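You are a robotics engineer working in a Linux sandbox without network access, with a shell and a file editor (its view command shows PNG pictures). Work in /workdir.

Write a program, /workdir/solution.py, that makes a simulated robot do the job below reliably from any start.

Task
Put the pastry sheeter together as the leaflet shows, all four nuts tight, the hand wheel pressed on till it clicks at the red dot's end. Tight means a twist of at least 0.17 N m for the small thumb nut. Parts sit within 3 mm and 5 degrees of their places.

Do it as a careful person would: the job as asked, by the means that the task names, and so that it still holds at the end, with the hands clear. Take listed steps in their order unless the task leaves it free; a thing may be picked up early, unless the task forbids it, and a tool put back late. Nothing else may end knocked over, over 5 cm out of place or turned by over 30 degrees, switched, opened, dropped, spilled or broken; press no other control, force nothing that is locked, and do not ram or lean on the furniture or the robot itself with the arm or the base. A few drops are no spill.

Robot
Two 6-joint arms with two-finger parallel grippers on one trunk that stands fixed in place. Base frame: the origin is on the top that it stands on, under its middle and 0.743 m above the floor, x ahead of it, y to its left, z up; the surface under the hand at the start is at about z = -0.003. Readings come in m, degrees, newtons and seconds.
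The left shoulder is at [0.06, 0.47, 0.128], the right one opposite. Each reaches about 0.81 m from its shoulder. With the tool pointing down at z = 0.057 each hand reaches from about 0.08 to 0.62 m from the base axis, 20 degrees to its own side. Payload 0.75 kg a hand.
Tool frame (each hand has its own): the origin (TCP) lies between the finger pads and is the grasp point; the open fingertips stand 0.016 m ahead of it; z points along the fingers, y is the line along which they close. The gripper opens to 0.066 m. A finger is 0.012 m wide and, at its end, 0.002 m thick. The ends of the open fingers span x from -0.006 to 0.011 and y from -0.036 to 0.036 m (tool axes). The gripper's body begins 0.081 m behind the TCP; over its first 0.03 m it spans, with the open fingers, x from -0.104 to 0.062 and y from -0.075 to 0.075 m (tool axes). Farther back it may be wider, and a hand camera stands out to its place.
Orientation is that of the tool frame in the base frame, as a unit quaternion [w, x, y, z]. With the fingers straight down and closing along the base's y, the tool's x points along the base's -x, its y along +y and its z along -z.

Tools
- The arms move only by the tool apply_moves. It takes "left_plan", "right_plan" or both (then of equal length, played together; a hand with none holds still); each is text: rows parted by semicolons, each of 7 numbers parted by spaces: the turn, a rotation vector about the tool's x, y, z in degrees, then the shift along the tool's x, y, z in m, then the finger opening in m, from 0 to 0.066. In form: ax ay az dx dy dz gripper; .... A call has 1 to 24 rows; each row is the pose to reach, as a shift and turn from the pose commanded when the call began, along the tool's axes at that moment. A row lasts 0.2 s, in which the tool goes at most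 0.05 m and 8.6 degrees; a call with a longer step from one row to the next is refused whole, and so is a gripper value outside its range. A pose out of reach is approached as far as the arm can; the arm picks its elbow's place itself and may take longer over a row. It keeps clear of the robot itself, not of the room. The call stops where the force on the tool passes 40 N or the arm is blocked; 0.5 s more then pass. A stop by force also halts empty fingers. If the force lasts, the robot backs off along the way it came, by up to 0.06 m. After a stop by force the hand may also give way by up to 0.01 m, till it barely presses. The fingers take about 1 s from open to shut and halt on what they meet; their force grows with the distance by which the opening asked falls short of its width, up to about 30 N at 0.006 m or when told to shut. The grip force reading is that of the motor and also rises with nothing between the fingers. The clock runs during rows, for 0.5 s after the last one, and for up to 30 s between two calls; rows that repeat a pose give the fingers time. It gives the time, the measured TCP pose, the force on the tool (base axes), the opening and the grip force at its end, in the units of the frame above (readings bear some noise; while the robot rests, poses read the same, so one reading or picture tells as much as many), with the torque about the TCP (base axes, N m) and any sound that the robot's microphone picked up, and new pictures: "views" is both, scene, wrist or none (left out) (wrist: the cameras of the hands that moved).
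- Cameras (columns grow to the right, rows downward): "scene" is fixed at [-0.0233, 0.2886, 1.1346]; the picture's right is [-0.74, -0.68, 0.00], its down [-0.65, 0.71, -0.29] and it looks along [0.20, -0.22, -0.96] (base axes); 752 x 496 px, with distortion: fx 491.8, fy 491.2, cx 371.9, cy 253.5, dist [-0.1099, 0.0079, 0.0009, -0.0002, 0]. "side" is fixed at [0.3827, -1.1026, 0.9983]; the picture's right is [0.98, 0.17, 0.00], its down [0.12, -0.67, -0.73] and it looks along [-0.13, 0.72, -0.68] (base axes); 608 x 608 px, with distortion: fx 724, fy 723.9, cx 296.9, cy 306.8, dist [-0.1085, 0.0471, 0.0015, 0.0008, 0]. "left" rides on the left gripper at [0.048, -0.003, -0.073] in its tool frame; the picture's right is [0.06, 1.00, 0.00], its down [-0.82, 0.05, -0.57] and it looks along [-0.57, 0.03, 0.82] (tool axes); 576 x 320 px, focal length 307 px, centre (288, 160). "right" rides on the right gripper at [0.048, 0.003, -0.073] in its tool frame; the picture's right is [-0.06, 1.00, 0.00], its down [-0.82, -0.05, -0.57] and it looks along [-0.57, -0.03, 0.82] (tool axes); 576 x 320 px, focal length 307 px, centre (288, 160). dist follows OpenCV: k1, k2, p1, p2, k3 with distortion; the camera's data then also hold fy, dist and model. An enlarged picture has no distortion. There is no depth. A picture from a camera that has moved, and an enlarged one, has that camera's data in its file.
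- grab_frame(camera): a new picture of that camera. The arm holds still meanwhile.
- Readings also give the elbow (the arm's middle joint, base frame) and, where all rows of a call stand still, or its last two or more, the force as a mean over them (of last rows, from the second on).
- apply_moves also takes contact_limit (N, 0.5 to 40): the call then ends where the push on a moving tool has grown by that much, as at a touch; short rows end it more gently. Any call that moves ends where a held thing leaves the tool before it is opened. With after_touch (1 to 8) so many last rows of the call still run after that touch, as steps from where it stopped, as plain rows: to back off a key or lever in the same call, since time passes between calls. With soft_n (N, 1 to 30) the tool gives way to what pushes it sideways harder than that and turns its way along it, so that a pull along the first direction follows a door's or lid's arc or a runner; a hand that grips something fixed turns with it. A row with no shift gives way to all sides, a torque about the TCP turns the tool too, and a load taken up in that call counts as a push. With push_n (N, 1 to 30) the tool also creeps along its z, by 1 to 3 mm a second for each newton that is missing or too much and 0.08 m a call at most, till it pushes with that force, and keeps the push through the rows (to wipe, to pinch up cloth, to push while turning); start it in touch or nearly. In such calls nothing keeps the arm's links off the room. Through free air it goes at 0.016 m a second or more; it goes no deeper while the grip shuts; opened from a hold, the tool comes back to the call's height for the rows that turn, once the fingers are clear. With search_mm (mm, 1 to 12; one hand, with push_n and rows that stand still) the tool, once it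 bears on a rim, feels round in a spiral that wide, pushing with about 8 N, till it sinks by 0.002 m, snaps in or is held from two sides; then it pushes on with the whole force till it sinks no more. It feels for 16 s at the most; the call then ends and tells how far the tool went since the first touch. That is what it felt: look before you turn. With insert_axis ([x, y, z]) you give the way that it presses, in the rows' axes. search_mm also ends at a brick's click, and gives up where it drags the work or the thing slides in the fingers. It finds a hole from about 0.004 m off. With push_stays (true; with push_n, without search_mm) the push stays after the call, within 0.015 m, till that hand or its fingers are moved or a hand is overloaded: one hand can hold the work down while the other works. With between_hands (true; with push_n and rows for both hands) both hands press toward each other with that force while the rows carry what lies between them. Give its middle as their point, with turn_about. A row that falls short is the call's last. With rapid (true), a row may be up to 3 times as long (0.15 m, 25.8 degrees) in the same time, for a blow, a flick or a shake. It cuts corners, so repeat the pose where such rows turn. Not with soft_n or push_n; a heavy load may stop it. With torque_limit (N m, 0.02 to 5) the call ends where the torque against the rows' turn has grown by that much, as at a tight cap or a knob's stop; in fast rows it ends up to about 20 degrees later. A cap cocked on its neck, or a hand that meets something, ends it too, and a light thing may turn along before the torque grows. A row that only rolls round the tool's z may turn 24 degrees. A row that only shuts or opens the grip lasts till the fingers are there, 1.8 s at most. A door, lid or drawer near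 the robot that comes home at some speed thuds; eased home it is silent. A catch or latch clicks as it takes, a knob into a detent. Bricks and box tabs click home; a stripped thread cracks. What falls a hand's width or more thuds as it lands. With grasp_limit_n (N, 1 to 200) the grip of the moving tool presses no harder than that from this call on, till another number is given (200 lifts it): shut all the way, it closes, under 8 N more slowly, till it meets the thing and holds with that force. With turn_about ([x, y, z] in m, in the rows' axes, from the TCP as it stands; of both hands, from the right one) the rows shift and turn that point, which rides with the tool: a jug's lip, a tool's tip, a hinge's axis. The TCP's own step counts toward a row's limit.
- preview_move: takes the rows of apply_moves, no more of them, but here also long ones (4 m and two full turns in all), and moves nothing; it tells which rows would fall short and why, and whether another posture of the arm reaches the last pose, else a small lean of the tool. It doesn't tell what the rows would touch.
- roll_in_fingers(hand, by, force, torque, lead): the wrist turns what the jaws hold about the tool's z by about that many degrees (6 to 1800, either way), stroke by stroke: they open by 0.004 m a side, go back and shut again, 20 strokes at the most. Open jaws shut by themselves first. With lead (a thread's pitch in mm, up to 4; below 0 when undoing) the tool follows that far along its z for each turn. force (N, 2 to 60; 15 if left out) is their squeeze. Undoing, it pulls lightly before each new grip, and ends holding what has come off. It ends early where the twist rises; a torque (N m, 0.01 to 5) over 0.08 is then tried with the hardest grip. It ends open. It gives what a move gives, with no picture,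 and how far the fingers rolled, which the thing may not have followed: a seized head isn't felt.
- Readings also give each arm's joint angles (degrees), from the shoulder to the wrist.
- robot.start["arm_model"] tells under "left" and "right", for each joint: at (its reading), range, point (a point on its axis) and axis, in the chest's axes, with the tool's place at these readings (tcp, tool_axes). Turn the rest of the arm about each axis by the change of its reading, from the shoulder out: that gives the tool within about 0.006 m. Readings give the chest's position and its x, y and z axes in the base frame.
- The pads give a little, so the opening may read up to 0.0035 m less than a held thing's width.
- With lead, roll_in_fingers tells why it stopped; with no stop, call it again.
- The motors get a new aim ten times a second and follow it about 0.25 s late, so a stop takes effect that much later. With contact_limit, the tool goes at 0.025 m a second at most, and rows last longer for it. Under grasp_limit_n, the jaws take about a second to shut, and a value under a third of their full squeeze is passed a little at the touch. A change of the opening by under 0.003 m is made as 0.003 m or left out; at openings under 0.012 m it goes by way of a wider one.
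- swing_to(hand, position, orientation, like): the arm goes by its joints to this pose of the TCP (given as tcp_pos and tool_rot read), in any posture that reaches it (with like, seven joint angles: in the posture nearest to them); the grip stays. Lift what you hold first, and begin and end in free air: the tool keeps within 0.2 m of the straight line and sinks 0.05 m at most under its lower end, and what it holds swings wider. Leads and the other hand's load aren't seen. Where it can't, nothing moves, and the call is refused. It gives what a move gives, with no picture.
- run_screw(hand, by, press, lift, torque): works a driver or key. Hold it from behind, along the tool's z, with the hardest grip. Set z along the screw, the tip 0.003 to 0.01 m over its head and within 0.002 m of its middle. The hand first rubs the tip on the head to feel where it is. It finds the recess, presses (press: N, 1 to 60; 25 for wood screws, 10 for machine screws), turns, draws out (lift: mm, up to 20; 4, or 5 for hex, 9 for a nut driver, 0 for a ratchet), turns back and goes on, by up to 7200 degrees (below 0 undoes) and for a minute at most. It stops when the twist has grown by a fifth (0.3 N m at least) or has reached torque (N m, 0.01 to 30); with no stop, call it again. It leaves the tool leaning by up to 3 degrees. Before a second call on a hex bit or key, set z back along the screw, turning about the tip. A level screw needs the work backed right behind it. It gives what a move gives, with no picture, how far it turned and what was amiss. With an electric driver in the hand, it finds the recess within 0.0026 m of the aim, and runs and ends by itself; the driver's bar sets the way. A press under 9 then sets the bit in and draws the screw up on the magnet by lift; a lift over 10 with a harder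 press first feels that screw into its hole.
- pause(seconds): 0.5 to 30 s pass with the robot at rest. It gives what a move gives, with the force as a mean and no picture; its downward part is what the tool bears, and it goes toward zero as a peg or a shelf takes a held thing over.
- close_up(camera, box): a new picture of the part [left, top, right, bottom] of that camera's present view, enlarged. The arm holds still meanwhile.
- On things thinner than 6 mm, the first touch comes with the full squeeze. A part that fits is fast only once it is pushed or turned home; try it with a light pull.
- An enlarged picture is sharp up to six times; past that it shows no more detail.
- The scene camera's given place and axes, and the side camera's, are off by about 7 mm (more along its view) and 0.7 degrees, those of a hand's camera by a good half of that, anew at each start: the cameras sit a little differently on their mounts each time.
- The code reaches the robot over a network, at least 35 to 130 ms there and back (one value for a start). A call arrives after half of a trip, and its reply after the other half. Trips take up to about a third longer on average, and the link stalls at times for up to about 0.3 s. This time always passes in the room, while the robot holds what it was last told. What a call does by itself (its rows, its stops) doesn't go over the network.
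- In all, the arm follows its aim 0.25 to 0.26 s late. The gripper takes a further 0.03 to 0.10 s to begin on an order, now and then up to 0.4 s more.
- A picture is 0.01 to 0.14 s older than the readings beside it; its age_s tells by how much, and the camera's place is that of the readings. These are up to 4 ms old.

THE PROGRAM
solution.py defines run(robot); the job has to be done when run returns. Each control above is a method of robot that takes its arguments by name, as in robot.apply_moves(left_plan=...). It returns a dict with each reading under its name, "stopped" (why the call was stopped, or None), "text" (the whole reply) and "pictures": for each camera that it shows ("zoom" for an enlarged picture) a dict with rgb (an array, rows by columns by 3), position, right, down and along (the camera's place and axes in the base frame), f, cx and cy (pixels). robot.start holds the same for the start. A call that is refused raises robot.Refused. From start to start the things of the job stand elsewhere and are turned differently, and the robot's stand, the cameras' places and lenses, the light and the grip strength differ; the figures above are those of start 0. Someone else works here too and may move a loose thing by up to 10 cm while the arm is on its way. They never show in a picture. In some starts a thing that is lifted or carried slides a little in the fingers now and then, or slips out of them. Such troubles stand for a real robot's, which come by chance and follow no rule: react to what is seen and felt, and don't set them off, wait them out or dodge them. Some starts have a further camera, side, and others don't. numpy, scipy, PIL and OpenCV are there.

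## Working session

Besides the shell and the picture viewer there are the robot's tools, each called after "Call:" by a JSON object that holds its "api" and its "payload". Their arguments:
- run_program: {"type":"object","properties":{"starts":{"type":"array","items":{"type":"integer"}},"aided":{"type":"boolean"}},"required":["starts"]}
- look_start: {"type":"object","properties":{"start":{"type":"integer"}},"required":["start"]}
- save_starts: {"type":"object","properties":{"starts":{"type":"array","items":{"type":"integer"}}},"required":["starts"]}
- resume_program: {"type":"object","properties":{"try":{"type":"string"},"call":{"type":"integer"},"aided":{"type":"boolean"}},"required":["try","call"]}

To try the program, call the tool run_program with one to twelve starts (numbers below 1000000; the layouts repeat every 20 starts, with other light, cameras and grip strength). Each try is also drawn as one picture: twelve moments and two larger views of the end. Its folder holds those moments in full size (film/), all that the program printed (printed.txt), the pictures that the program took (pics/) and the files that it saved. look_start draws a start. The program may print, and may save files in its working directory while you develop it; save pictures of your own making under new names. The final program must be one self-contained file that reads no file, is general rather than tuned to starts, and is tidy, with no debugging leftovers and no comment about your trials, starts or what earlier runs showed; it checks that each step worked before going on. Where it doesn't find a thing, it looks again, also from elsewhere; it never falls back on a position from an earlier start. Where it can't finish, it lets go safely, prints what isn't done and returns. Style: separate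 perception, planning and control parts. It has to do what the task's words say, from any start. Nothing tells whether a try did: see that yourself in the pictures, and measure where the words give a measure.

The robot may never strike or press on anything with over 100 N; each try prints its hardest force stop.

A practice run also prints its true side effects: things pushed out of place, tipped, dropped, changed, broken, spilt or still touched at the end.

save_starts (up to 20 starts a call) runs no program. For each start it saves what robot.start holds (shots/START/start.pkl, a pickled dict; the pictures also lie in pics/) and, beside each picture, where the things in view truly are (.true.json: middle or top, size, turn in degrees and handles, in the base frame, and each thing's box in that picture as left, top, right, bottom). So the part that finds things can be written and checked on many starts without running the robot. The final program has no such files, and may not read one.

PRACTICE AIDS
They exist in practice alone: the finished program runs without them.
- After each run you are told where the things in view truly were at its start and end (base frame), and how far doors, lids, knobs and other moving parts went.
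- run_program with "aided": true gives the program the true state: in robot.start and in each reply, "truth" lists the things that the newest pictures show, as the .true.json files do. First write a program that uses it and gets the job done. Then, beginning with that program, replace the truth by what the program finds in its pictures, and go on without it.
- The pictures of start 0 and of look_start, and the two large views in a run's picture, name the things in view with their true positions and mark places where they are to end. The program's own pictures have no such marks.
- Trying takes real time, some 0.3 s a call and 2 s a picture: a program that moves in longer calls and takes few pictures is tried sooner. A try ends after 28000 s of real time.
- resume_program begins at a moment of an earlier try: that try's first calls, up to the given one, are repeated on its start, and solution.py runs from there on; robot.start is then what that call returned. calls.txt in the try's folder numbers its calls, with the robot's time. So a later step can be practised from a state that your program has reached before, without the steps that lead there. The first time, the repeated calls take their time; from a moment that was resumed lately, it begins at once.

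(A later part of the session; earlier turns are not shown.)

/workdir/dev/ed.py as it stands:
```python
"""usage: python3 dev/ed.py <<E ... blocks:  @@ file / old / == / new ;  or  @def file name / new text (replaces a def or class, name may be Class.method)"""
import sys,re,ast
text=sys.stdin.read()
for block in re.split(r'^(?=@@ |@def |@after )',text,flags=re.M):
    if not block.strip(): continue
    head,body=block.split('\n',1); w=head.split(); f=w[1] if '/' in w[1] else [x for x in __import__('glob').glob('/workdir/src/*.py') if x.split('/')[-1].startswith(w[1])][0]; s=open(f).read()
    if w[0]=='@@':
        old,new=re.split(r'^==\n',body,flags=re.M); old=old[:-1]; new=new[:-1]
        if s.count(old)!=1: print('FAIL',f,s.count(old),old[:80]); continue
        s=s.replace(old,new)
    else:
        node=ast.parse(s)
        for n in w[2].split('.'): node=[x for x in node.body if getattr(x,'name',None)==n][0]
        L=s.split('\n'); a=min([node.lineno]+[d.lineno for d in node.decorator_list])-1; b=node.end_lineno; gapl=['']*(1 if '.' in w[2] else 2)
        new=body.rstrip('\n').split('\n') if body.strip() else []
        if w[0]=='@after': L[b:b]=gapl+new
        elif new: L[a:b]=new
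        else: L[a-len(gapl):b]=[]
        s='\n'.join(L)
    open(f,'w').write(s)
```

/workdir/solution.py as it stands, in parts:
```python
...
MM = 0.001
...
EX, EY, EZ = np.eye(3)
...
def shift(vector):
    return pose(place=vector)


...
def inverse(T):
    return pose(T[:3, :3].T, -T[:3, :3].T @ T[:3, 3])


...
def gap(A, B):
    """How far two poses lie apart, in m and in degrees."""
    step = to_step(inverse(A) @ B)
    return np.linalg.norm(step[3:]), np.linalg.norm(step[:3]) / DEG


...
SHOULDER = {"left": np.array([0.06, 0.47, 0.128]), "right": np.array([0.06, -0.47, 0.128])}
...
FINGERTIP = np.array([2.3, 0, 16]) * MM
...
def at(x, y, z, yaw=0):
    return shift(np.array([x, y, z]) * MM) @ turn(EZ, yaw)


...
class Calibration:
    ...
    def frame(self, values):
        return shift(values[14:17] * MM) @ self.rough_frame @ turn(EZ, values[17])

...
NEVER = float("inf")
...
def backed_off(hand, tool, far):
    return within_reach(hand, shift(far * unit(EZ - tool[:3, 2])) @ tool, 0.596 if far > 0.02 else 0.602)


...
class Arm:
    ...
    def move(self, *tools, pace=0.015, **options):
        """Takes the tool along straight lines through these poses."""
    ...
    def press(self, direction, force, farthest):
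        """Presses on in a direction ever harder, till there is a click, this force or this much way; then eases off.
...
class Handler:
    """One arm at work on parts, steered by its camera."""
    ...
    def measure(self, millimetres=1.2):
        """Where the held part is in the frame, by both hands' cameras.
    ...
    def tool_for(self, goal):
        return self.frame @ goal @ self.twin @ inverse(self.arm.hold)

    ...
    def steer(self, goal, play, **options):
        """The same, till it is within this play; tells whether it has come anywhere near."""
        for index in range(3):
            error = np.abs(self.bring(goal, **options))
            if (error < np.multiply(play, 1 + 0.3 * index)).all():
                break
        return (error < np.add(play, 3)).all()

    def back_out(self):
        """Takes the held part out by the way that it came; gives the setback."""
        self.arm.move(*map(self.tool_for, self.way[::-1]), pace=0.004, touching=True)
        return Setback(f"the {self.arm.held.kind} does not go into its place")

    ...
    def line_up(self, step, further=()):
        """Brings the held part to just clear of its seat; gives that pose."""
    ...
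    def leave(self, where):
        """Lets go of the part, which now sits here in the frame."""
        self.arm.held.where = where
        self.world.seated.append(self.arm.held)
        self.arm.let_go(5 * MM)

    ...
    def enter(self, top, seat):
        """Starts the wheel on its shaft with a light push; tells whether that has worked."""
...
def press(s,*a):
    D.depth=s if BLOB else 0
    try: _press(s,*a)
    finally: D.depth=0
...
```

```bash
cd /workdir && cat src/g_plan.py
```

```text
# =============================================================================
# Planning
# =============================================================================

WIDEST = 0.066
NEVER = float("inf")


class Room:
    """What a hand and its load must keep clear of."""
    AMPLE = 15 * MM

    def __init__(self, world, but=None, more=(), margin=0.0, caution=1.0):
        self.level, self.outward, self.extent, self.bodies = world.level, world.outward, world.extent, []
        self.site = world.frame.middle
        self.add([(shape, where, caution * berth + margin)
                  for shape, where, berth in [*world.bodies(but), *fixtures(), *more]])

    def add(self, bodies):
        self.bodies = self.bodies + bodies
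        self.middles = np.array([moved(where, shape.middle) for shape, where, _ in self.bodies])
        self.radii = np.array([shape.radius + berth for shape, _, berth in self.bodies])
        return self

    def gap_round(self, shape, where):
        """The least distance of a shape from any of the bodies."""
        apart = np.linalg.norm(self.middles - moved(where, shape.middle), axis=1) - self.radii - shape.radius
        back = inverse(where)
        return min((shape.gap_to(other, back @ T, self.AMPLE + berth) - berth
                    for other, T, berth in itertools.compress(self.bodies, apart < self.AMPLE)), default=self.AMPLE)

    def clearance(self, tool, opening, load=None):
        """The least distance from anything; a load is a shape and its pose in the tool."""
        least = self.AMPLE
        for shape, T in [(hand_at(opening), SAME)] + ([load] if load else []):
            points = moved(tool @ T, shape.points)
            least = min(least, (self.extent - (self.outward @ points.T).max(1)).min(),
                        points[:, 2].min() - self.level, self.gap_round(shape, tool @ T))
        return least

    def share_hidden(self, point, eye):
        """How much of what lies round a point is screened from an eye."""
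        points = point + 0.03 * unit(eye - point) + 0.015 * np.array(list(itertools.product(SIDES, repeat=3)))
        return np.any([shape.hides(moved(inverse(T), points), moved(inverse(T), eye)) for shape, T, _ in self.bodies], 0).mean()


def links_are_clear(hand, tool, bodies):
    links = arm_shape(hand, joints_for(hand, tool))
    return all(links.gap_to(shape, where, 2 * berth) > berth for shape, where, berth in bodies)


def arm_has_room(joints, less=0.0):
    """The upper arm must not lean back over the table's side, nor the forearm come near the camera mast."""
    waist, shoulder, bend = (joints[..., index, None] * DEG for index in range(3))
    along = FOREARM * np.array([0.5, 0.75, 1])
    out = 0.3 * np.sin(shoulder) + 0.06 * np.cos(shoulder) + along * np.sin(shoulder + bend)
    up = 0.3 * np.cos(shoulder) - 0.06 * np.sin(shoulder) + along * np.cos(shoulder + bend)
    from_mast = np.hypot(0.09 + out * np.cos(waist) + 0.28 * up, 0.47 - out * np.sin(waist))
    return ((from_mast > 0.11 - less) & (-0.3 * np.sin(shoulder) * np.sin(waist) < 0.06 + less)).all(-1)


def slant_of(direction):
    """The angle of a unit vector from straight down."""
    return np.arccos(np.clip(-direction[..., 2], -1, 1)) / DEG


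def posture_cost(hand, tool):
    """Low for a tool that points down, well within the arm's reach and ranges."""
    far, lean = np.linalg.norm(wrist_of(hand, tool), axis=-1), slant_of(tool[..., :3, 2])
    joints = joints_for(hand, tool)
    spare = np.minimum(np.minimum(joints - LOWEST, HIGHEST - joints).min(-1), joints[..., 4] - 8)
    cost = (lean / 35) ** 2 + (np.maximum(0, far - 0.56) / 0.022) ** 2 + (np.maximum(0, 20 - spare) / 13) ** 2
    return np.where((far > 0.14) & (far < 0.597) & (lean <= 70) & (spare >= 7) & arm_has_room(joints), cost, NEVER)[()]


def blindness_cost(tool):
    """A hand's camera that looks in from the side sees little of what lies below the fingers."""
    return (np.maximum(0, slant_of(tool[..., :3, :3] @ GAZE) - 45) / 18) ** 2


def nearness_cost(clearance):
    """Under a millimetre of room is a last resort."""
    free = np.asarray(clearance) / MM
    return np.where(free < 0.2, NEVER, 3 / np.maximum(free, 1) + 15 * np.maximum(1 - free, 0))[()]


def wider(width, by=16 * MM):
    return min(WIDEST, width + by)


def cheapest(options, further_cost, bound=NEVER):
    """Of (cost, option) pairs, the cheapest one once a cost that is slow to work out is added."""
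    best = None
    for cost, option in sorted(options, key=lambda entry: entry[0]):
        if cost >= bound:
            break
        cost += further_cost(option)
        if cost < bound:
            bound, best = cost, option
    return (NEVER, None) if best is None else (bound, best)


def lazy_path(lengths, true_length, tries, bound=NEVER):
    """The length and the nodes of a short way from node 0 to node 1.

    The given lengths are lower bounds; a leg's true length is only worked out once the leg
    lies on what seems the shortest way. The longer that takes, the sooner a way will do."""
    best, known = None, set()
    for count in range(tries):
        to_go, before = np.where(np.arange(len(lengths)) == 1, 0, lengths[:, 1]), None
        while not np.array_equal(to_go, before):
            before, to_go = to_go, np.minimum(to_go, (lengths + to_go).min(1))
        if to_go[0] >= bound / (1 + 0.003 * count * (best is not None)):
            break
        path = [0]
        while path[-1] != 1:
            path.append(int((lengths[path[-1]] + to_go).argmin()))
        legs = sorted(zip(path, path[1:]), key=min)
        for leg in legs:
            if leg not in known:
                known.add(leg)
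                lengths[leg] = max(lengths[leg], true_length(*leg))
            if lengths[leg] == NEVER:
                break
        total = sum(lengths[leg] for leg in legs)
        if total < bound:
            bound, best = total, path
    return bound, best


def within_reach(hand, tool, far=0.59):
    """The same pose, drawn in level toward the shoulder if it is too far out."""
    wrist = wrist_of(hand, tool)
    flat = np.linalg.norm(wrist[:2])
    most = math.sqrt(max(far ** 2 - wrist[2] ** 2, 0.01))
    return shift(np.r_[wrist[:2] * (np.clip(flat, 0.13, most) / flat - 1), 0]) @ tool


def backed_off(hand, tool, far):
    return within_reach(hand, shift(far * unit(EZ - tool[:3, 2])) @ tool, 0.596 if far > 0.02 else 0.602)


def raised(hand, tool, far):
    return within_reach(hand, shift(far * EZ) @ tool, 0.596)


def drawn_back(tool, far):
    return tool @ shift(-far * EZ)


def joint_steps(hand, start, goal, pace):
    """Even steps from one set of angles to another, none longer than the pace or 7 degrees."""
    coarse = [forward(hand, joints) for joints in np.linspace(start, goal, 5)]
    count = sum(max(np.divide(gap(A, B), (pace, 7))) for A, B in zip(coarse, coarse[1:]))
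    return list(np.linspace(start, goal, int(count) + 2)[1:])


def waypoints(hand, start, goal, count):
    """Poses above and beside both ends of a journey, and some in the air between them."""
    chance = np.random.default_rng(0)
    for tool in (start, goal):
        for far in (0.03, 0.07, 0.12, 0.18, 0.25):
            yield within_reach(hand, shift(far * EZ) @ tool)
            yield backed_off(hand, tool, far)
            yield within_reach(hand, drawn_back(tool, far / 2))
        for T in spun([SAME], 60):
            yield within_reach(hand, shift(T[:3, :3] @ (0.05, 0, 0.03)) @ tool)
        for joints in joints_for(hand, tool) + chance.normal(0, (4, 5, 7, 10, 10, 10), (count // 10, 6)):
            yield forward(hand, joints)
    ends = np.array([joints_for(hand, start), joints_for(hand, goal)])
    for index in range(count):
        joints = ends[0] + chance.random(6) * (ends[1] - ends[0])
        joints[:3] = joints[0] + chance.normal(0, count / 8), chance.uniform(-25, 15), chance.uniform(55, 105)
        joints[3:5] = chance.random() * joints[3], chance.uniform(60, 105)
        if index % 4 < 2:
            joints[3:] = ends[index % 4, 3:]
        yield forward(hand, joints)


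def bypasses(hand, start, goal):
    """Low poses beside the straight way, toward the shoulder."""
    for share, inward, up in itertools.product((0.3, 0.5, 0.7), (0, 0.08, 0.16), (0.03, 0.08, 0.14)):
        place = (1 - share) * start[:3, 3] + share * goal[:3, 3]
        axes = forward(hand, (1 - share) * joints_for(hand, start) + share * joints_for(hand, goal))[:3, :3]
        yield pose(axes, place + inward * unit((SHOULDER[hand] - place) * (1, 1, 0)) + up * EZ)


def exposure(room, hand, postures):
    """Between any two postures, how far a load swings over the assembly, plus how high it gets."""
    places = np.array([room.site] + [forward(hand, joints)[:3, 3] for joints in postures])
    site, *ends = (places - SHOULDER[hand]) @ (1, 1j, 0)
    starts = np.array(ends)[:, None]
    nearness = [np.clip((0.22 - np.abs(starts * (ends / starts) ** share - site)) / 0.08, 0, 1)
                for share in np.linspace(0.06, 0.94, 8)]
    return np.mean(nearness, 0) * np.abs(ends - starts) + np.maximum(0, places[1:, 2] - places[1:, 2:])


def route(room, hand, start, goal, opening, load, count, berth):
    """Postures between which the arm can go by its joints without touching anything.

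    Near an end that lies close to something, less room is asked for."""
    ends = [(T[:3, 3], min(0.7 * free, free) - 0.5 * MM)
            for T in (start, goal) for free in [room.clearance(T, opening, load)]]

    def is_free(joints):
        T = forward(hand, joints)
        needed = min(berth, *(free + 0.12 * np.linalg.norm(T[:3, 3] - end) for end, free in ends))
        return arm_has_room(joints, 0.01) and room.clearance(T, opening, load) >= needed

    def toll(a, b):
        steps = joint_steps(hand, nodes[a], nodes[b], 10 * MM)
        return 0 if all(is_free(joints) for first in (0, 2, 1, 3) for joints in steps[first::4]) else NEVER

    poses = [*waypoints(hand, start, goal, count), *(bypasses(hand, start, goal) if load else ())]
    nodes = [joints_for(hand, T) for T in poses if posture_cost(hand, T) < NEVER]
    nodes = np.array([joints_for(hand, start), joints_for(hand, goal), *filter(is_free, nodes)])
    lengths = 15 + np.linalg.norm((nodes[:, None] - nodes) * (1, 1, 1, 0.5, 0.5, 0.3), axis=2)
    if load:
        lengths += 400 * exposure(room, hand, nodes)
    path = lazy_path(lengths, toll, 10 * count)[1]
    return path and nodes[path[1:]]


@dataclass(eq=False)
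class Hold:
    hand: str
    grip: Grip


@dataclass(eq=False)
class Step:
    """A hand picks a thing up, sets it down, takes it over or seats it."""
    action: str
    thing: Thing
    hand: str
    grip: Grip
    where: np.ndarray       # the thing's pose at that moment; a seat's is in the frame
    opening: float = 0.0
    twin: np.ndarray = None  # how the thing is turned against its seat
    drop: float = 0.0       # how far short of the seat it is let go
    span: float = 0.0       # how far a nut is turned in one stroke

    def tool(self, world):
        return (world.frame.where @ self.where @ self.twin if self.action == "seat" else self.where) @ self.grip.tool


class Planner:
    """Finds the cheapest chain of grips that gets a thing into its seat: straight, by way
    of the table, or from hand to hand. It begins where the thing lies, or with a hold."""
    REGRIP, HANDOVER = 1.0, 6.0

    def __init__(self, world, thing, seat, start, caution=1.0):
        self.world, self.kit, self.thing, self.seat, self.start = world, world.kit, thing, seat, start
        self.part, self.room = PARTS[thing.kind], Room(world, but=thing, caution=caution)
        self.room.level -= 1.5 * MM
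        self.twins = np.array(self.kit.twins(thing.kind))
        self.ways_round = np.array(self.kit.ways_round(thing.kind))
        self.way = world.frame.where @ seat @ [self.kit.sized(T) for T in self.part.way]
        self.holds = [Hold(hand, grip) for hand in HANDS for grip in self.kit.grips(thing.kind)]
        self.brushing = np.array([max(map(self.leaflet_cost, self.way @ T)) for T in self.ways_round])

    def leaflet_cost(self, where):
        leaflet, berth = self.world.leaflet, 10 * MM
        free = self.thing.shape.gap_to(leaflet.shape, inverse(where) @ leaflet.where, berth) if leaflet else berth
        return max(0, berth - free) / (2 * MM)

    def wariness(self, tool):
        """A pose like one at which a step has failed is less welcome."""
        return sum(max(0, 2 - sum(np.divide(gap(tool, T), (0.02, 20)))) for T in self.world.mishaps)

    def detour(self, spot):
        """The cost of carrying the thing farther than straight to its seat."""
        first, last = self.thing.where, self.way[0]
        return 2.5 * (gap(first, spot)[0] + gap(spot, last)[0] - gap(first, last)[0])

    def reaching(self, hand, tools):
        lowest = (tools[..., 2, :3] @ FINGER_CORNERS.T).min(-1) + tools[..., 2, 3] - self.room.level
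        return (0.8 * posture_cost(hand, tools) + 0.3 * blindness_cost(tools)
                + nearness_cost(np.minimum(lowest, Room.AMPLE)))

    def gripping(self, action, hold, where):
        """The cost and the step of a grip on the thing where it rests."""
        def nearness(step):
            tool = step.where @ grip.tool
            least = min(self.room.clearance(T, step.opening) for T in (tool, backed_off(hand, tool, 0.03)))
            return (max(0, nearness_cost(least) - 0.5) + 0.1 * posture_cost(hand, raised(hand, tool, 0.03))
                    + (step.opening < wider(grip.width)) + self.wariness(tool))

        hand, grip, poses = hold.hand, hold.grip, where @ self.twins
        extra = grip.cost + self.REGRIP + self.detour(where) * (action == "set down")
        return cheapest([(cost + extra, Step(action, self.thing, hand, grip, T, wider(grip.width, by)))
                         for cost, T in zip(self.reaching(hand, poses @ grip.tool), poses)
                         for by in (16 * MM, 7 * MM)], nearness)

    def carrying_in(self, hold, turns):
        """The cost of the postures on the way into the seat, for each of some turns against it."""
        tools = self.way[:, None] @ turns @ hold.grip.tool
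        looking_away = tools[..., :3, :3] @ GAZE @ (self.world.frame.where[:3, :3] @ self.part.outward)
        costs = (1.5 * posture_cost(hold.hand, tools) + blindness_cost(tools) + (slant_of(tools[..., :3, 2]) / 45) ** 2
                 + (4 * np.maximum(0, looking_away)) ** 2)
        return costs.max(0) + (0 if hold.grip.seats else NEVER)

    def seating(self, hold):
        @functools.lru_cache(maxsize=None)
        def nearness_at(index, far, opening):
            tool = self.world.frame.where @ self.seat @ self.part.short_by(far * MM) @ self.ways_round[index] @ grip.tool
            return nearness_cost(self.room.clearance(tool, opening))

        def nearness(option):
            index, drop = option
            cost = min(nearness_at(index, drop, wider(grip.width, by * MM)) + more for by, more in ((6, 0), (1, 4)))
            cost += self.wariness(step_for(*option).tool(self.world))
            return cost if cost == NEVER else cost + 0.5 * max(
                *(nearness_at(index, far, grip.width) for far in range(length, drop, -4)),
                *(nearness_cost(self.room.clearance(T, grip.width)) for T in self.way @ self.ways_round[index] @ grip.tool))

        def step_for(index, drop):
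            return Step("seat", self.thing, hold.hand, grip, self.seat, twin=self.ways_round[index], drop=drop * MM)

        grip, length = hold.grip, round(np.linalg.norm(self.part.way[-1][:3, 3]) / MM)
        cost, option = cheapest([(cost + (drop - self.part.drops[0]) / 12, (index, drop)) for drop in self.part.drops
                                 for index, cost in enumerate(self.carrying_in(hold, self.ways_round) + self.brushing)],
                                nearness)
        return cost, option and step_for(*option)

    def screwing(self, hold):
        """The same for a nut: the longer the strokes that the hand can make, the better."""
        grip, turns = hold.grip, np.array(spun([SAME], -5, -360))
        costs = self.carrying_in(hold, turns)
        for index in np.flatnonzero(costs < NEVER):
            tool = self.world.frame.where @ self.seat @ turns[index] @ grip.tool
            costs[index] += nearness_cost(self.room.clearance(tool, wider(grip.width, 10 * MM))) + 0.5 * self.wariness(tool)
        cost, first, span = min((np.roll(costs, -first)[:span // 5 + 1].max() + 400 / span - 2.75, first, span)
                                for first in range(len(turns)) for span in range(35, 150, 10))
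        return cost, Step("seat", self.thing, hold.hand, grip, self.seat, twin=turns[first], span=span)

    def meeting_cost(self, cosine):
        """Two hands meet best at about a right angle, and on a large thing."""
        cost = self.HANDOVER * (1 + (self.thing.shape.radius < 0.03)) + 4 * cosine ** 2
        return np.where((cosine < 0.4) & (cosine > -0.72), cost, NEVER)

    def handing_over(self, giver, taker):
        """The left hand comes at the thing from the left, the right one from the right, best over the bare table."""
        def crowding(step):
            is_over_frame = np.linalg.norm((step.where - self.world.frame.where)[:2, 3]) < 0.15
            return 1.5 * is_over_frame + self.wariness(step.tool(self.world)) + sum(
                nearness_cost(self.room.clearance(step.where @ grip.tool, WIDEST, load) - 10 * MM) - 0.6
                for grip in (giver.grip, step.grip) for load in [(self.thing.shape, inverse(grip.tool))])

        opening, options = wider(taker.grip.width), []
        openings = [(giver.grip.width, opening), (giver.grip.width, taker.grip.width),
                    (wider(giver.grip.width, 8 * MM), taker.grip.width)]
        places = [shift(place) @ turn(EY, -pitch) @ turn(EX, roll) for pitch in (0, 25) for roll in (-15, 0, 15)
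                  for place in itertools.product((0.17, 0.25, 0.33), (-0.1, 0, 0.1), (0.14, 0.2, 0.26))]
        for tool in self.twins @ taker.grip.tool:
            along = {giver.hand: giver.grip.tool[:3, 2], taker.hand: tool[:3, 2]}
            cost = self.meeting_cost(along["left"] @ along["right"]) + taker.grip.cost
            if cost < NEVER:
                cost += nearness_cost(min(hand_at(a).gap_to(hand_at(b), inverse(giver.grip.tool) @ tool, Room.AMPLE)
                                          for a, b in openings) - 3 * MM)
            if cost < NEVER:
                up, across = -unit(along["left"] + along["right"]), unit(along["right"] - along["left"])
                poses = places @ pose([np.cross(across, up), across, up]) @ shift(-self.thing.shape.middle)
                costs = posture_cost(giver.hand, poses @ giver.grip.tool) + posture_cost(taker.hand, poses @ tool)
                grip = replace(taker.grip, tool=tool)
                options += [(cost + 0.1 * more + 3 * T[2, 3] - 0.4, Step("take over", self.thing, taker.hand, grip, T, opening))
                            for more, T in zip(costs, poses)]
        return cheapest(options, crowding)

    def spots(self, count, faces):
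        """Random poses on the table with free room round them."""
        chance = np.random.default_rng(0)
        for index, face in enumerate(faces):
            lie = shift(self.world.level * EZ) @ self.kit.lie(self.thing.kind, face)
            tries = (shift((x, y, 0)) @ turn(EZ, yaw) @ lie
                     for x, y, yaw in chance.uniform((0.03, -0.3, 0), (0.5, 0.3, 360), (12 * count, 3)))
            free = (T for T in tries if np.hypot(*T[:2, 3]) > 0.14 and self.room.gap_round(self.thing.shape, T) > 12 * MM)
            yield from itertools.islice(free, count // 4 if index else count)

    def bounds(self, nodes):
        """Lower bounds of the cost of each step; the second node is the seat."""
        lengths = np.full((len(nodes),) * 2, NEVER, np.float32)
        rests = [index for index, node in enumerate(nodes) if not isinstance(node, Hold) and index != 1]
        rows = {hand: [index for index, node in enumerate(nodes) if isinstance(node, Hold) and node.hand == hand]
                for hand in HANDS}
        tools = {hand: self.twins[:, None] @ [nodes[index].grip.tool for index in rows[hand]] for hand in HANDS}
        tips = {hand: (tools[hand] @ shift(FINGERTIP))[..., :3, 3] for hand in HANDS}
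        widths = {hand: [nodes[index].grip.width for index in rows[hand]] for hand in HANDS}
        for hand, other in OTHER.items():
            extra = np.array([nodes[index].grip.cost for index in rows[hand]])
            lengths[rows[hand], 1] = [min(self.carrying_in(nodes[index], self.ways_round) + self.brushing)
                                      for index in rows[hand]]
            for rest in rests:
                costs = self.reaching(hand, nodes[rest] @ tools[hand]).min(0) + extra + self.REGRIP
                lengths[rest, rows[hand]], lengths[rows[hand], rest] = costs, costs + self.detour(nodes[rest])
            cosines = np.einsum("ak,tbk->tab", tools[other][0, :, :3, 2], tools[hand][..., :3, 2])
            apart = np.linalg.norm(tips[other][0, :, None] - tips[hand][:, None], axis=-1)
            crossed = (apart < 12 * MM) & (np.minimum.outer(widths[other], widths[hand]) < 15 * MM)
            lengths[np.ix_(rows[other], rows[hand])] = np.where(crossed, NEVER, self.meeting_cost(cosines)).min(0) + extra
        return lengths

    def plan(self, spots, bound):
        """The cost of the best chain under a bound, and its first step."""
        nodes = [self.start, self.seat, *self.holds, *self.spots(spots, self.part.faces[:self.part.steady])]

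        @functools.lru_cache(maxsize=None)
        def link(a, b):
            if not isinstance(nodes[a], Hold):
                return self.gripping("pick up", nodes[b], nodes[a])
            if isinstance(nodes[b], Hold):
                return self.handing_over(nodes[a], nodes[b])
            if b != 1:
                return self.gripping("set down", nodes[a], nodes[b])
            return self.screwing(nodes[a]) if self.thing.kind == "nut" else self.seating(nodes[a])

        cost, path = lazy_path(self.bounds(nodes), lambda a, b: link(a, b)[0], 1500, bound)
        return cost, path and link(*path[:2])[1]


def next_step(world, starts, seat):
    """The next step toward getting one of some like things into a seat.

    Each start is a thing with its pose or its hold. Where there is no way with a berth
    round everything, the hand may pass closer, and in the end brush by."""
    for spots, bound, caution in ((0, 6.5, 1), (240, NEVER, 1), (240, NEVER, 0), (240, NEVER, -1)):
        best = None
        for thing, start in starts:
            cost, step = Planner(world, thing, seat, start, caution).plan(spots, bound - 0.3 * (best is not None))
            if step:
                bound, best = cost, step
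        if best:
            return best
    return None


def parking_step(world, thing, hold):
    """The step that puts a held thing down anywhere, on its usual face if that can be done."""
    def cost(spot):
        return planner.reaching(hold.hand, spot @ planner.twins @ hold.grip.tool).min()

    planner = Planner(world, thing, SAME, hold)
    spots = [spot for faces in (planner.part.faces[:1], planner.part.faces)
             for spot in sorted(planner.spots(120, faces), key=cost)]
    return next(filter(None, (planner.gripping("set down", hold, spot)[1] for spot in spots)), None)


def vacant_seats(world, kind):
    """The far ones come first, as a hand that reaches for them leans over the near ones."""
    taken = [thing.where[:2, 3] for thing in world.seated if thing.kind == kind]
    seats = [seat for seat in map(world.kit.sized, PARTS[kind].seats)
             if all(np.linalg.norm(seat[:2, 3] - place) > 0.025 for place in taken)]
    return sorted(seats, key=lambda seat: -min(
        np.linalg.norm((world.frame.where @ seat)[:3, 3] - shoulder) for shoulder in SHOULDER.values()))


def pressing_pose(room, hand, point, way):
    """The cost and the tool pose in which shut fingers stand best, and stiffest, to press on a point."""
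    def further_cost(tool):
        joints = joints_for(hand, tool)
        give = gap(tool, forward(hand, joints + yielding(hand, joints, way)))[0]
        least = min(room.clearance(shift(-far * way) @ tool, 0) for far in (0, 0.015))
        return 3 * give / MM + 3 * nearness_cost(least - 2 * MM)

    turns = spun([turn(EY, 180 - lean) @ T for lean in (0, 20, 35, 50, 62) for T in spun([SAME], 45)], 20)
    tools = shift(point - 7 * MM * way) @ turns @ shift(-FINGERTIP)
    costs = posture_cost(hand, tools) + 0.5 * blindness_cost(tools) + 6 * (1 - tools[:, :3, 2] @ way)
    return cheapest(zip(costs, tools), further_cost)


def viewpoint(mount, target, azimuth, elevation, distance, upright):
    """The tool pose from which the hand's camera sees a point clear of the fingers."""
    along = -turn(EZ, azimuth)[:3, :3] @ turn(EY, -elevation)[:3, 0]
    right = upright * unit(np.cross(along, EZ))
    camera = pose(np.column_stack([right, np.cross(along, right), along]), target - distance * along)
    return camera @ turn(EX, -6) @ inverse(mount)


def viewpoints(room, hand, mount, target, distances, elevations=(40, 52, 64, 76)):
    """The reachable, free tool poses that look at a point, the easiest first."""
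    poses = [viewpoint(mount, target, azimuth, elevation, distance, upright) for distance in distances
             for azimuth in range(0, 360, 20) for elevation in elevations for upright in SIDES]
    ranked = sorted(((posture_cost(hand, T), T) for T in poses), key=lambda entry: entry[0])
    return (T for cost, T in ranked if cost < 3 and room.clearance(T, WIDEST) >= 0.9 * Room.AMPLE)


def lookout(room, arm, picture, shape, scenes, play, known):
    """The tool pose from which an arm's camera best measures a part.

    A scene is a pose of the part and the other arm's bodies then. Known is the
    covariance of the part's pose without this camera."""
    target = np.mean([moved(T, shape.middle) for T, _ in scenes], 0)

    def vagueness(view, where, bodies):
        screens = [(other, T, 0.0) for other, T, _ in room.bodies + bodies]
        drawing = Drawing(view, [(shape, SAME)], where, screens + fingers_in(view, arm))
        seen = np.linalg.inv(drawing.firmness(where) + np.linalg.inv(spread(30, 30))) + View.bias(view, where)
        left = known - known @ np.linalg.solve(known + seen, known)
        return np.linalg.norm(np.sqrt(np.diag(left)) / play) + 15 / (len(drawing.points) + 1)

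    def cost(tool):
        view = picture.taken_from(tool @ arm.mount)
        return 0.02 * posture_cost(arm.hand, tool) + np.mean([vagueness(view, *scene) for scene in scenes])

    crowd = [body for _, bodies in scenes for body in bodies]
    options = [T for T in viewpoints(copy.copy(room).add(crowd), arm.hand, arm.mount, target,
                                     (0.19, 0.25, 0.32, 0.42), (15, 28, 42, 58))]
    ranked = sorted(options[::len(options) // 90 + 1], key=cost)
    return next((T for T in ranked if links_are_clear(arm.hand, T, crowd)), None)


def spread_out(postures, count):
    """The first of these postures and some more that differ as much as can be."""
    chosen = postures[:1]
    while 0 < len(chosen) < count:
        chosen.append(max(postures, key=lambda joints: np.linalg.norm(
            (np.array(chosen) - joints) * (3, 2, 2, 1, 1, 0.5), axis=1).min()))
    return chosen
```

```bash
cd /workdir && cat dev/t60.py dev/t53.py; grep -n -i "wheel" src/c_rkit.py src/c_parts.py
```

```text
exec(open('/workdir/dev/lib.py').read())
import glob,time
seen=set()
for d in sorted(glob.glob(f'/workdir/runs/05[5-8]_*'))[::-1]:
    n=int(d.split('start')[-1]); st=list(stream(d+'/states.pkl'))[-1]
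    if 'wheel' not in st[1] or n%20 in seen or str(n%20) not in sys.argv[1:]: continue
    seen.add(n%20); w=world_from(st[2]['world'],World()); wh=w.seated.pop(); F=w.frame.where; way=-F[:3,0]
    seat=w.kit.sized(PARTS['wheel'].seats[0]); P=Planner(w,wh,seat,None)
    print(f'L{n%20}','wheel at',(F@seat)[:2,3].round(2),'push heading %.0f'%heading(way),'handle now',(wh.where[:3,2]).round(1)[1:],'stand',[t.where[:2,3].round(2) for t in w.stands if 'wheel' in t.kind])
    for hand in HANDS:
        R=[]
        for h in P.holds:
            if h.hand!=hand: continue
            cs=P.carrying_in(h,P.ways_round)+P.brushing
            for c,T in zip(cs,P.ways_round):
                if c<12:
                    tool=F@seat@T@h.grip.tool; q=joints_for(hand,tool)
                    aside=unit(moved(T@h.grip.tool,.6*FINGERTIP)*(0,1,1))
                    R.append((c,[10/abs(yielding(hand,q,-F[:3,:3]@(EX+s*aside))[0]/SOFTNESS[0]) for s in (-.35,0,.35,.65)],aside[1:],tool,h.grip.width))
        for name,key in (('cheap',lambda r:r[0]),('strong',lambda r:.6*r[0]-min(26,max(r[1])))):
            for r in sorted(R,key=key)[:400]:
                if P.room.clearance(r[3],r[4]+6*MM)>1.5*MM:
                    print('  ',hand[0],name,'cost %.1f'%r[0],np.round(r[1]),'aside',r[2].round(1),'lean %.0f'%slant_of(r[3][:3,2]),'along %.1f'%(r[3][:3,2]@way),'w %.1f'%(r[4]/MM/w.kit.scale)); break
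import glob,re,sys,numpy as np
for d in sorted(sum((glob.glob(f'/workdir/runs/{int(a):03d}_*') for a in sys.argv[1:]),[])):
    try: L=open(d+'/log.txt').read().split('\n')
    except: continue
    i=[k for k,l in enumerate(L) if 'PLAN seat: wheel' in l]
    if not i: continue
    out=[];fl=''
    for l in L[i[0]:]:
        if 'PLAN seat' in l: out.append('/')
        if 'blocked' in l: fl+='B'
        if 'snap' in l: fl+='*'
        if 'PRESSED' in l: out.append(fl or '-'); fl=''
    print(d.split('/')[-1][1:].replace('_start','.')+L[i[0]].split('wheel')[1].split()[0][0],','.join(out).replace(',/,','/')[2:],end=' | ')
src/c_rkit.py:91:def wheel_part():
src/c_rkit.py:127:    "wheel": wheel_part(),
src/c_rkit.py:132:    "wheel stand": {"wheel": at(2, 0, 35.6) @ turn(EY, 4.7)},
src/c_parts.py:77:def wheel_solids():
src/c_parts.py:96:def wheel_stand_solids():
src/c_parts.py:125:    "wheel": wheel_solids,
src/c_parts.py:128:    "wheel stand": wheel_stand_solids,
```

```bash
cd /workdir && python3 dev/t53.py 50 51 52 53 54 55 56 57 58; echo; sed -n 85,100p src/c_rkit.py; sed -n 77,104p src/c_parts.py; cat dev/x_go.py; timeout 900 python3 dev/t60.py 3 6 8 9 11 13 14 16 17 19 7
```

```text
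50.33r * | 51.36r * | 51.37r * | 51.38l * | 51.39r B* | 51.41r -,* | 51.42r -,* | 51.43r B,B,B/B,B,B/B,B,B/-,-,B/B,B,B* | 51.45r * | 52.43r B,B* | 53.43r -,B,B* | 54.46l -,* | 54.47r -,* | 54.49l  | 54.50r -,* | 54.53l -,B,B,B/-,B,B,B/-,B,B,B/-,B,B,B/-,B,B,B/-,B,B,B/-,B,B,B/-,B,B,B/-,B,B,B/-,B,B,B | 54.55l -,* | 54.60l -,* | 55.56r -,-,* | 55.58l -,-,-,* | 55.59r -,* | 55.68r -,* | 55.69l -,B* | 55.71r -,B,B,B/-,B,B,B* | 55.73l -,-,* | 55.74r -,B* | 56.57r -,* | 56.61r -,-,-,* | 56.62r -,-,* | 56.63r -,B,B* | 56.64l -,* | 56.65r -,-,* | 56.66r -,B* | 56.67r -,* | 56.70r -,* | 56.75l -,* | 57.72r -,-,* | 57.76r -,* | 57.77r -,* | 57.78l -,* | 57.79r -,* | 57.80l -,* | 57.88r -,* | 57.89l -,-,B* | 57.92r -,* | 58.37r -,* | 58.41r -,* | 58.44l -,* | 58.45r -,* | 58.49l -,-,* | 58.50r -,* | 58.68r -,* | 58.83r -,B,B,B/-,B,B* | 58.91r -,B,B,B/-,B,B,B/-,B,B,B/-,B,B,B | 
def roller_part(seat, twins):
    grips = [grip for s in SIDES for grip in grips_round((0, 0, 0), s * EY, 36.2, 8) if grip.tool[2, 2] < 0]
    return Part([at(0, 0, seat)], [at(0, 0, 136 - seat), at(0, 0, 9)], (30, 0.8, 0.9, 0.9, 1.8, 2.5), (0,),
                grips, spun(twins, 15, axis=EX), [SAME])


def wheel_part():
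    rolls = spun([SAME], 30, axis=EX)
    grips = [grip for T in rolls for grip in grips_round((19, 0, 20.2), T[:3, 1], 12.1, 6, step=10)]
    grips += [replace(grip, tool=T @ grip.tool) for T in rolls for s in SIDES
              for grip in grips_round((0, 0, 22), s * EX, 11.4, 6, step=15) if grip.tool[2, 2] < -0.8]
    faces = [turn(EY, -90), turn(EY, 60)] + [turn(EY, -60) @ T for T in rolls[::2]] + rolls
    return Part([at(122, 0, 46)], [at(24, 0, 28), at(21, 0, 8), at(18, 0, 0)], (30, 1.5, 1.5, 1.5, 0.7, 0.7), (3,),
                grips, [SAME], faces, ways_round=spun([SAME], 15, axis=EX))


def wheel_solids():
    return ([cylinder((-5.7, 0, 0), (5.7, 0, 0), 30, "red", 0.5),
             cylinder((-16.4, 0, 0), (-5.7, 0, 0), 11.5, "red"),
             cylinder((5.7, 0, 20.2), (31, 0, 20.2), 6.05, "black", taper=1.5)],
            [circle((-16.4, 0, 0), -EX, 6.9)])


def roller_rest_solids():
    chocks = [box((s * 33.6, s * 44.8), (y + u * 13.4, y + u * 19.6), (4.5, 11.5), "brown", 0.6)
              for s in SIDES for u in SIDES for y in (-35, 35)]
    return [box((-45.2, 45.2), (-59.3, 59.3), (0, 4.5), "brown", 0.8)] + chocks, []


def guard_holder_solids():
    jaws = [box((s * 38, s * 50), (u * 2.4, u * 11.9), (6, 17.6), "brown", 0.6)
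            for s in SIDES for u in SIDES]
    return [box((-50, 50), (-11.9, 11.9), (0, 6), "brown", 0.8)] + jaws, []


def wheel_stand_solids():
    jaws = [box((s * 6.6, s * 13.9), (-26, 26), (5.7, 18.8), "brown", 0.8) for s in SIDES]
    return [box((-20, 20), (-35, 35), (0, 5.7), "brown", 0.8)] + jaws, []


def leaflet_solids():
    """The leaflet leans back along x; the lower part of its printed grid serves as marks."""
    up, face = np.array([0.53, 0, 0.848]), np.array([-0.848, 0, 0.53])
    rules = [line(h * up - 209 * EY, h * up + 209 * EY, face) for h in (8, 90)]
_run,_ready,_fit,_Job=run,Job.get_ready,Job.fit,Job
def ready(job):
    if not BLOB: _ready(job); checkpoint(job,'survey')
def fit(job,kind,seat):
    D.setbacks=0
    t=_fit(job,kind,seat); checkpoint(job,f'{len(job.world.seated)} {kind}'); return t
Job.get_ready,Job.fit=ready,fit
def run(robot):
    global Job
    robot=Spy(robot)
    try:
        job=restore(robot,BLOB) if BLOB else _Job(robot)
        Job=lambda r:job
        _run(robot); log('END',job.shortcomings()); final_truth(job)
    except Exception: log('CRASH',traceback.format_exc())
def final_truth(job):
    w=job.world; out={}
    for name in job.eyes.corrections:
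        p=job.eyes.whole(name); px=p.pixels(moved(w.frame.where,w.frame.shape.points))
        save('end_'+name,job.eyes.enlarged(name,p,px.min(0)-22,px.max(0)+22).rgb)
    pickle.dump((world_state(w),D.truth),open('end.pkl','wb'))
L3 wheel at [0.26 0.07] push heading -13 handle now [-0.3  1. ] stand [array([ 0.24, -0.29])]
   l cheap cost 0.0 [26. 30. 35. 40.] aside [-0.5  0.9] lean 0 along 0.0 w 12.1
   l strong cost 0.0 [26. 30. 35. 40.] aside [-0.5  0.9] lean 0 along 0.0 w 12.1
   r cheap cost 0.4 [18. 17. 17. 17.] aside [-0.3  1. ] lean 15 along 0.0 w 12.1
   r strong cost 0.6 [18. 18. 19. 19.] aside [1.  0.3] lean 18 along 0.2 w 12.1
L8 wheel at [ 0.49 -0.06] push heading 167 handle now [-0.5  0.9] stand [array([ 0.27, -0.39])]
   r cheap cost 1.5 [27. 21. 17. 15.] aside [-0.9  0.5] lean 30 along 0.0 w 12.1
   r strong cost 1.5 [27. 21. 17. 15.] aside [-0.9  0.5] lean 30 along 0.0 w 12.1
L9 wheel at [0.48 0.  ] push heading -173 handle now [0.5 0.9] stand [array([ 0.25, -0.44])]
   l cheap cost 11.2 [23. 20. 18. 16.] aside [0.5 0.9] lean 30 along 0.0 w 12.1
   l strong cost 11.6 [27. 20. 17. 14.] aside [0.9 0.5] lean 30 along -0.0 w 12.1
L17 wheel at [ 0.42 -0.07] push heading 101 handle now [-0.5  0.9] stand [array([ 0.19, -0.38])]
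   r cheap cost 0.0 [24. 24. 24. 24.] aside [0. 1.] lean 0 along 0.0 w 12.1
   r strong cost 0.2 [20. 25. 32. 42.] aside [-0.9  0.5] lean 10 along 0.2 w 12.1
L19 wheel at [ 0.47 -0.05] push heading 175 handle now [-0.9  0.5] stand [array([ 0.15, -0.3 ])]
   l cheap cost 6.2 [32. 22. 17. 14.] aside [0.9 0.5] lean 60 along 0.0 w 11.4
   l strong cost 6.2 [32. 22. 17. 14.] aside [0.9 0.5] lean 60 along 0.0 w 11.4
   r cheap cost 1.5 [27. 23. 20. 18.] aside [-0.5  0.9] lean 30 along -0.0 w 12.1
   r strong cost 1.5 [27. 23. 20. 18.] aside [-0.5  0.9] lean 30 along -0.0 w 12.1
L16 wheel at [ 0.33 -0.11] push heading 89 handle now [0. 1.] stand [array([ 0.23, -0.38])]
   r cheap cost 0.0 [38. 38. 38. 38.] aside [0. 1.] lean 0 along 0.0 w 12.1
   r strong cost 0.0 [38. 38. 38. 38.] aside [0. 1.] lean 0 along 0.0 w 12.1
L7 wheel at [ 0.29 -0.11] push heading 88 handle now [0. 1.] stand [array([ 0.25, -0.25])]
   r cheap cost 0.0 [ 37.  48.  68. 105.] aside [-0.5  0.9] lean 0 along 0.0 w 12.1
   r strong cost 0.0 [ 37.  48.  68. 105.] aside [-0.5  0.9] lean 0 along 0.0 w 12.1
L6 wheel at [0.45 0.05] push heading 168 handle now [-1.  -0.3] stand [array([ 0.22, -0.34])]
   l cheap cost 2.4 [43. 31. 25. 21.] aside [0.5 0.9] lean 30 along 0.0 w 12.1
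   l strong cost 2.4 [43. 31. 25. 21.] aside [0.5 0.9] lean 30 along 0.0 w 12.1
   r cheap cost 3.3 [19. 18. 16. 15.] aside [-0.5  0.9] lean 30 along -0.0 w 12.1
   r strong cost 4.4 [22. 18. 15. 13.] aside [-1.  -0.2] lean 46 along 0.2 w 12.1
L14 wheel at [0.49 0.01] push heading 174 handle now [-0.7  0.7] stand [array([ 0.32, -0.27])]
   r cheap cost 4.1 [25. 20. 17. 15.] aside [-0.7  0.7] lean 45 along -0.0 w 12.1
   r strong cost 6.2 [26. 20. 16. 14.] aside [-0.9  0.5] lean 60 along -0.0 w 11.4
L13 wheel at [ 0.46 -0.01] push heading -171 handle now [-0.7  0.7] stand [array([ 0.24, -0.41])]
   l cheap cost 2.1 [25. 20. 16. 14.] aside [0.9 0.5] lean 30 along -0.0 w 12.1
   l strong cost 2.1 [25. 20. 16. 14.] aside [0.9 0.5] lean 30 along -0.0 w 12.1
   r cheap cost 6.1 [45. 27. 19. 16.] aside [-0.9  0.5] lean 30 along 0.0 w 12.1
   r strong cost 6.1 [45. 27. 19. 16.] aside [-0.9  0.5] lean 30 along 0.0 w 12.1
L11 wheel at [ 0.22 -0.01] push heading -9 handle now [-0.3  1. ] stand [array([ 0.22, -0.37])]
   l cheap cost 0.0 [22. 22. 22. 22.] aside [0. 1.] lean 0 along 0.0 w 12.1
   l strong cost 0.2 [20. 23. 27. 32.] aside [-0.8  0.5] lean 10 along 0.2 w 12.1
   r cheap cost 0.0 [21. 21. 21. 21.] aside [0. 1.] lean 0 along 0.0 w 12.1
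   r strong cost 0.6 [21. 22. 23. 24.] aside [1.  0.3] lean 18 along 0.2 w 12.1
```

```bash
cd /workdir && cp -r src dev/src_ctx12 && python3 dev/ed.py <<'E'
@after c_qarm yielding
def waist_lever(hand, tool, way):
    """The lever that a push this way has on the first joint, which gives no more than about 10 N m."""
    return np.abs(np.cross(tool[..., :3, 3] - SHOULDER[hand], way)[..., 2])
@after g_plan drawn_back
def pushes(hand, tool, seat):
    """Ways to press a wheel on along its seat's -x, each with the strain that it puts on the arm.

    The wheel is held off its middle, so it jams least under a push that slants toward the bore."""
    off = (inverse(seat) @ tool @ shift(0.6 * FINGERTIP))[..., :3, 3] * (0, 1, 1)
    for slant in (0.65, 0.3, 0, -0.3):
        way = -(EX + slant * off / np.linalg.norm(off, axis=-1, keepdims=True)) @ seat[:3, :3].T
        yield np.maximum(waist_lever(hand, tool, way) - 0.38, 0) + 0.08 * (0.65 - slant), way
@@ g_plan
        return costs.max(0) + (0 if hold.grip.seats else NEVER)
==
        if self.thing.kind == "wheel":
            seat = self.world.frame.where @ self.seat
            strains = [strain for strain, _ in pushes(hold.hand, seat @ turns @ hold.grip.tool, seat)]
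            costs += 40 * (1 + len(self.world.mishaps)) * np.min(strains, 0)
        return costs.max(0) + (0 if hold.grip.seats else NEVER)
@def i_hand Handler.click_on
    def click_on(self, seat):
        """Presses the wheel on, mostly in the way that strains the arm least; tells whether it has clicked."""
        arm, first = self.arm, self.tool_for(seat)
        for newtons, rank in ((26, 0), (30, 0), (30, 1), (30, 2)):
            if arm.clicks or gap(self.tool_for(seat), first)[1] > 9:
                break
            self.steer(seat @ at(1, 0, 0), (30, 1.5, 1.5, 2, 1.2, 1.2), pace=0.002, touching=True)
            _, way = sorted(pushes(self.hand, arm.tool, self.frame @ seat), key=lambda push: push[0])[rank]
            arm.press(-self.frame[:3, 0], newtons * way, 15 * MM)
            self.measure(2.5)
        return arm.clicks > 0
@def i_hand Handler.slide_on
    def slide_on(self, step):
        arm, wheel, seat = self.arm, step.thing, step.where
        arm.clicks = 0
        is_started, hold = self.enter(self.line_up(step), seat), arm.hold
        wheel.fast = is_started and self.click_on(seat)
        arm.hold = hold
        if not wheel.fast:
            raise self.back_out()
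        tool = self.tool_for(seat)
        self.leave(seat @ step.twin)
        arm.move(tool, backed_off(self.hand, tool, 0.05), pace=0.006)
        return True
E
ls dev | head -100; git -C /workdir log --oneline 2>/dev/null | head -3; ls runs/058_start91; grep -n "def press_home" -B2 -A32 runs/058_start91/solution.py 2>/dev/null | head -80
```

```text
ed.py
ends.py
exp_head.py
kin.py
last.py
layouts.py
layouts.txt
leaflets.pkl
lg.sh
lib.py
lr.sh
m.png
m2.png
m3.png
mem.sh
mem.txt
mk.sh
mont.py
pc.py
sc0.png
sc1.png
sc2.png
sc3.png
sc4.png
sizes.py
sm.py
src_ctx12
t1.py
t10.py
t11.py
t12.py
t13.py
t14.py
t15.py
t16.py
t17.py
t18.py
t19.py
t2.pkl
t2.py
t20.py
t21.py
t22.py
t23.py
t24.py
t25.py
t26.py
t27.py
t28.py
t29.py
t3.py
t30.py
t31.py
t32.py
t33.py
t34.py
t35.py
t36.py
t37.py
t38.py
t39.py
t4.py
t40.py
t41.py
t42.py
t43.py
t44.py
t45.py
t46.py
t47.py
t48.py
t49.py
t5.py
t50.py
t51.py
t52.py
t53.py
t54.py
t55.py
t56.py
t57.py
t58.py
t59.py
t6.py
t60.py
t7.py
t8.py
t9.py
tw.sh
unused.py
vc.py
vf.py
vz.py
x_cal.py
x_go.py
x_nut.py
x_prev.py
x_survey.py
x_tw.py
x_tw2.py
calls.txt
end.pkl
end_scene.jpg
end_side.jpg
film
film.png
fits.pkl
log.txt
moves.pkl
pics
printed.txt
solution.py
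states.pkl
3134-        raise Setback(f"the {thing.kind} is not in its place")
3135-
3136:    def press_home(self, thing, seat):
3137-        """Presses down a part that has stuck. If that does not help, it is to be taken out again."""
3138-        world = self.world
3139-        for newtons in (12, 20, None):
3140-            short = self.look_in_frame(thing, seat)
3141-            if world.kit.is_home(thing, seat):
3142-                return
3143-            if newtons:
3144-                self.press_down(thing.top, newtons, short)
3145-        where = world.frame.where @ thing.where
3146-        if next_step(world, [(thing, where)], min(map(world.kit.sized, PARTS[thing.kind].seats),
3147-                                                  key=lambda T: gap(T, seat)[0])):
3148-            world.forget(thing)
3149-            world.add(replace(thing, where=where))
3150-            raise Setback(f"the {thing.kind} does not sit as it should")
3151-
3152-    def fit(self, kind, seat):
3153-        """Takes a part to its seat step by step, planning anew after each."""
3154-        world, fruitless, failed = self.world, 0, []
3155-        world.mishaps, world.doubted = [], []
3156-        for _ in range(40):
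3157-            step = None
3158-            try:
3159-                step = self.plan(kind, seat)
3160-                if step:
3161-                    self.carry_out(step)
3162-            except Setback as setback:
3163-                self.recover(step, setback)
3164-                if step and step.action == "pick up":
3165-                    failed.append(step.thing)
3166-                    world.doubt([thing for thing in world.loose if failed.count(thing) > 2])
3167-                continue
3168-            if step and step.action == "seat":
```

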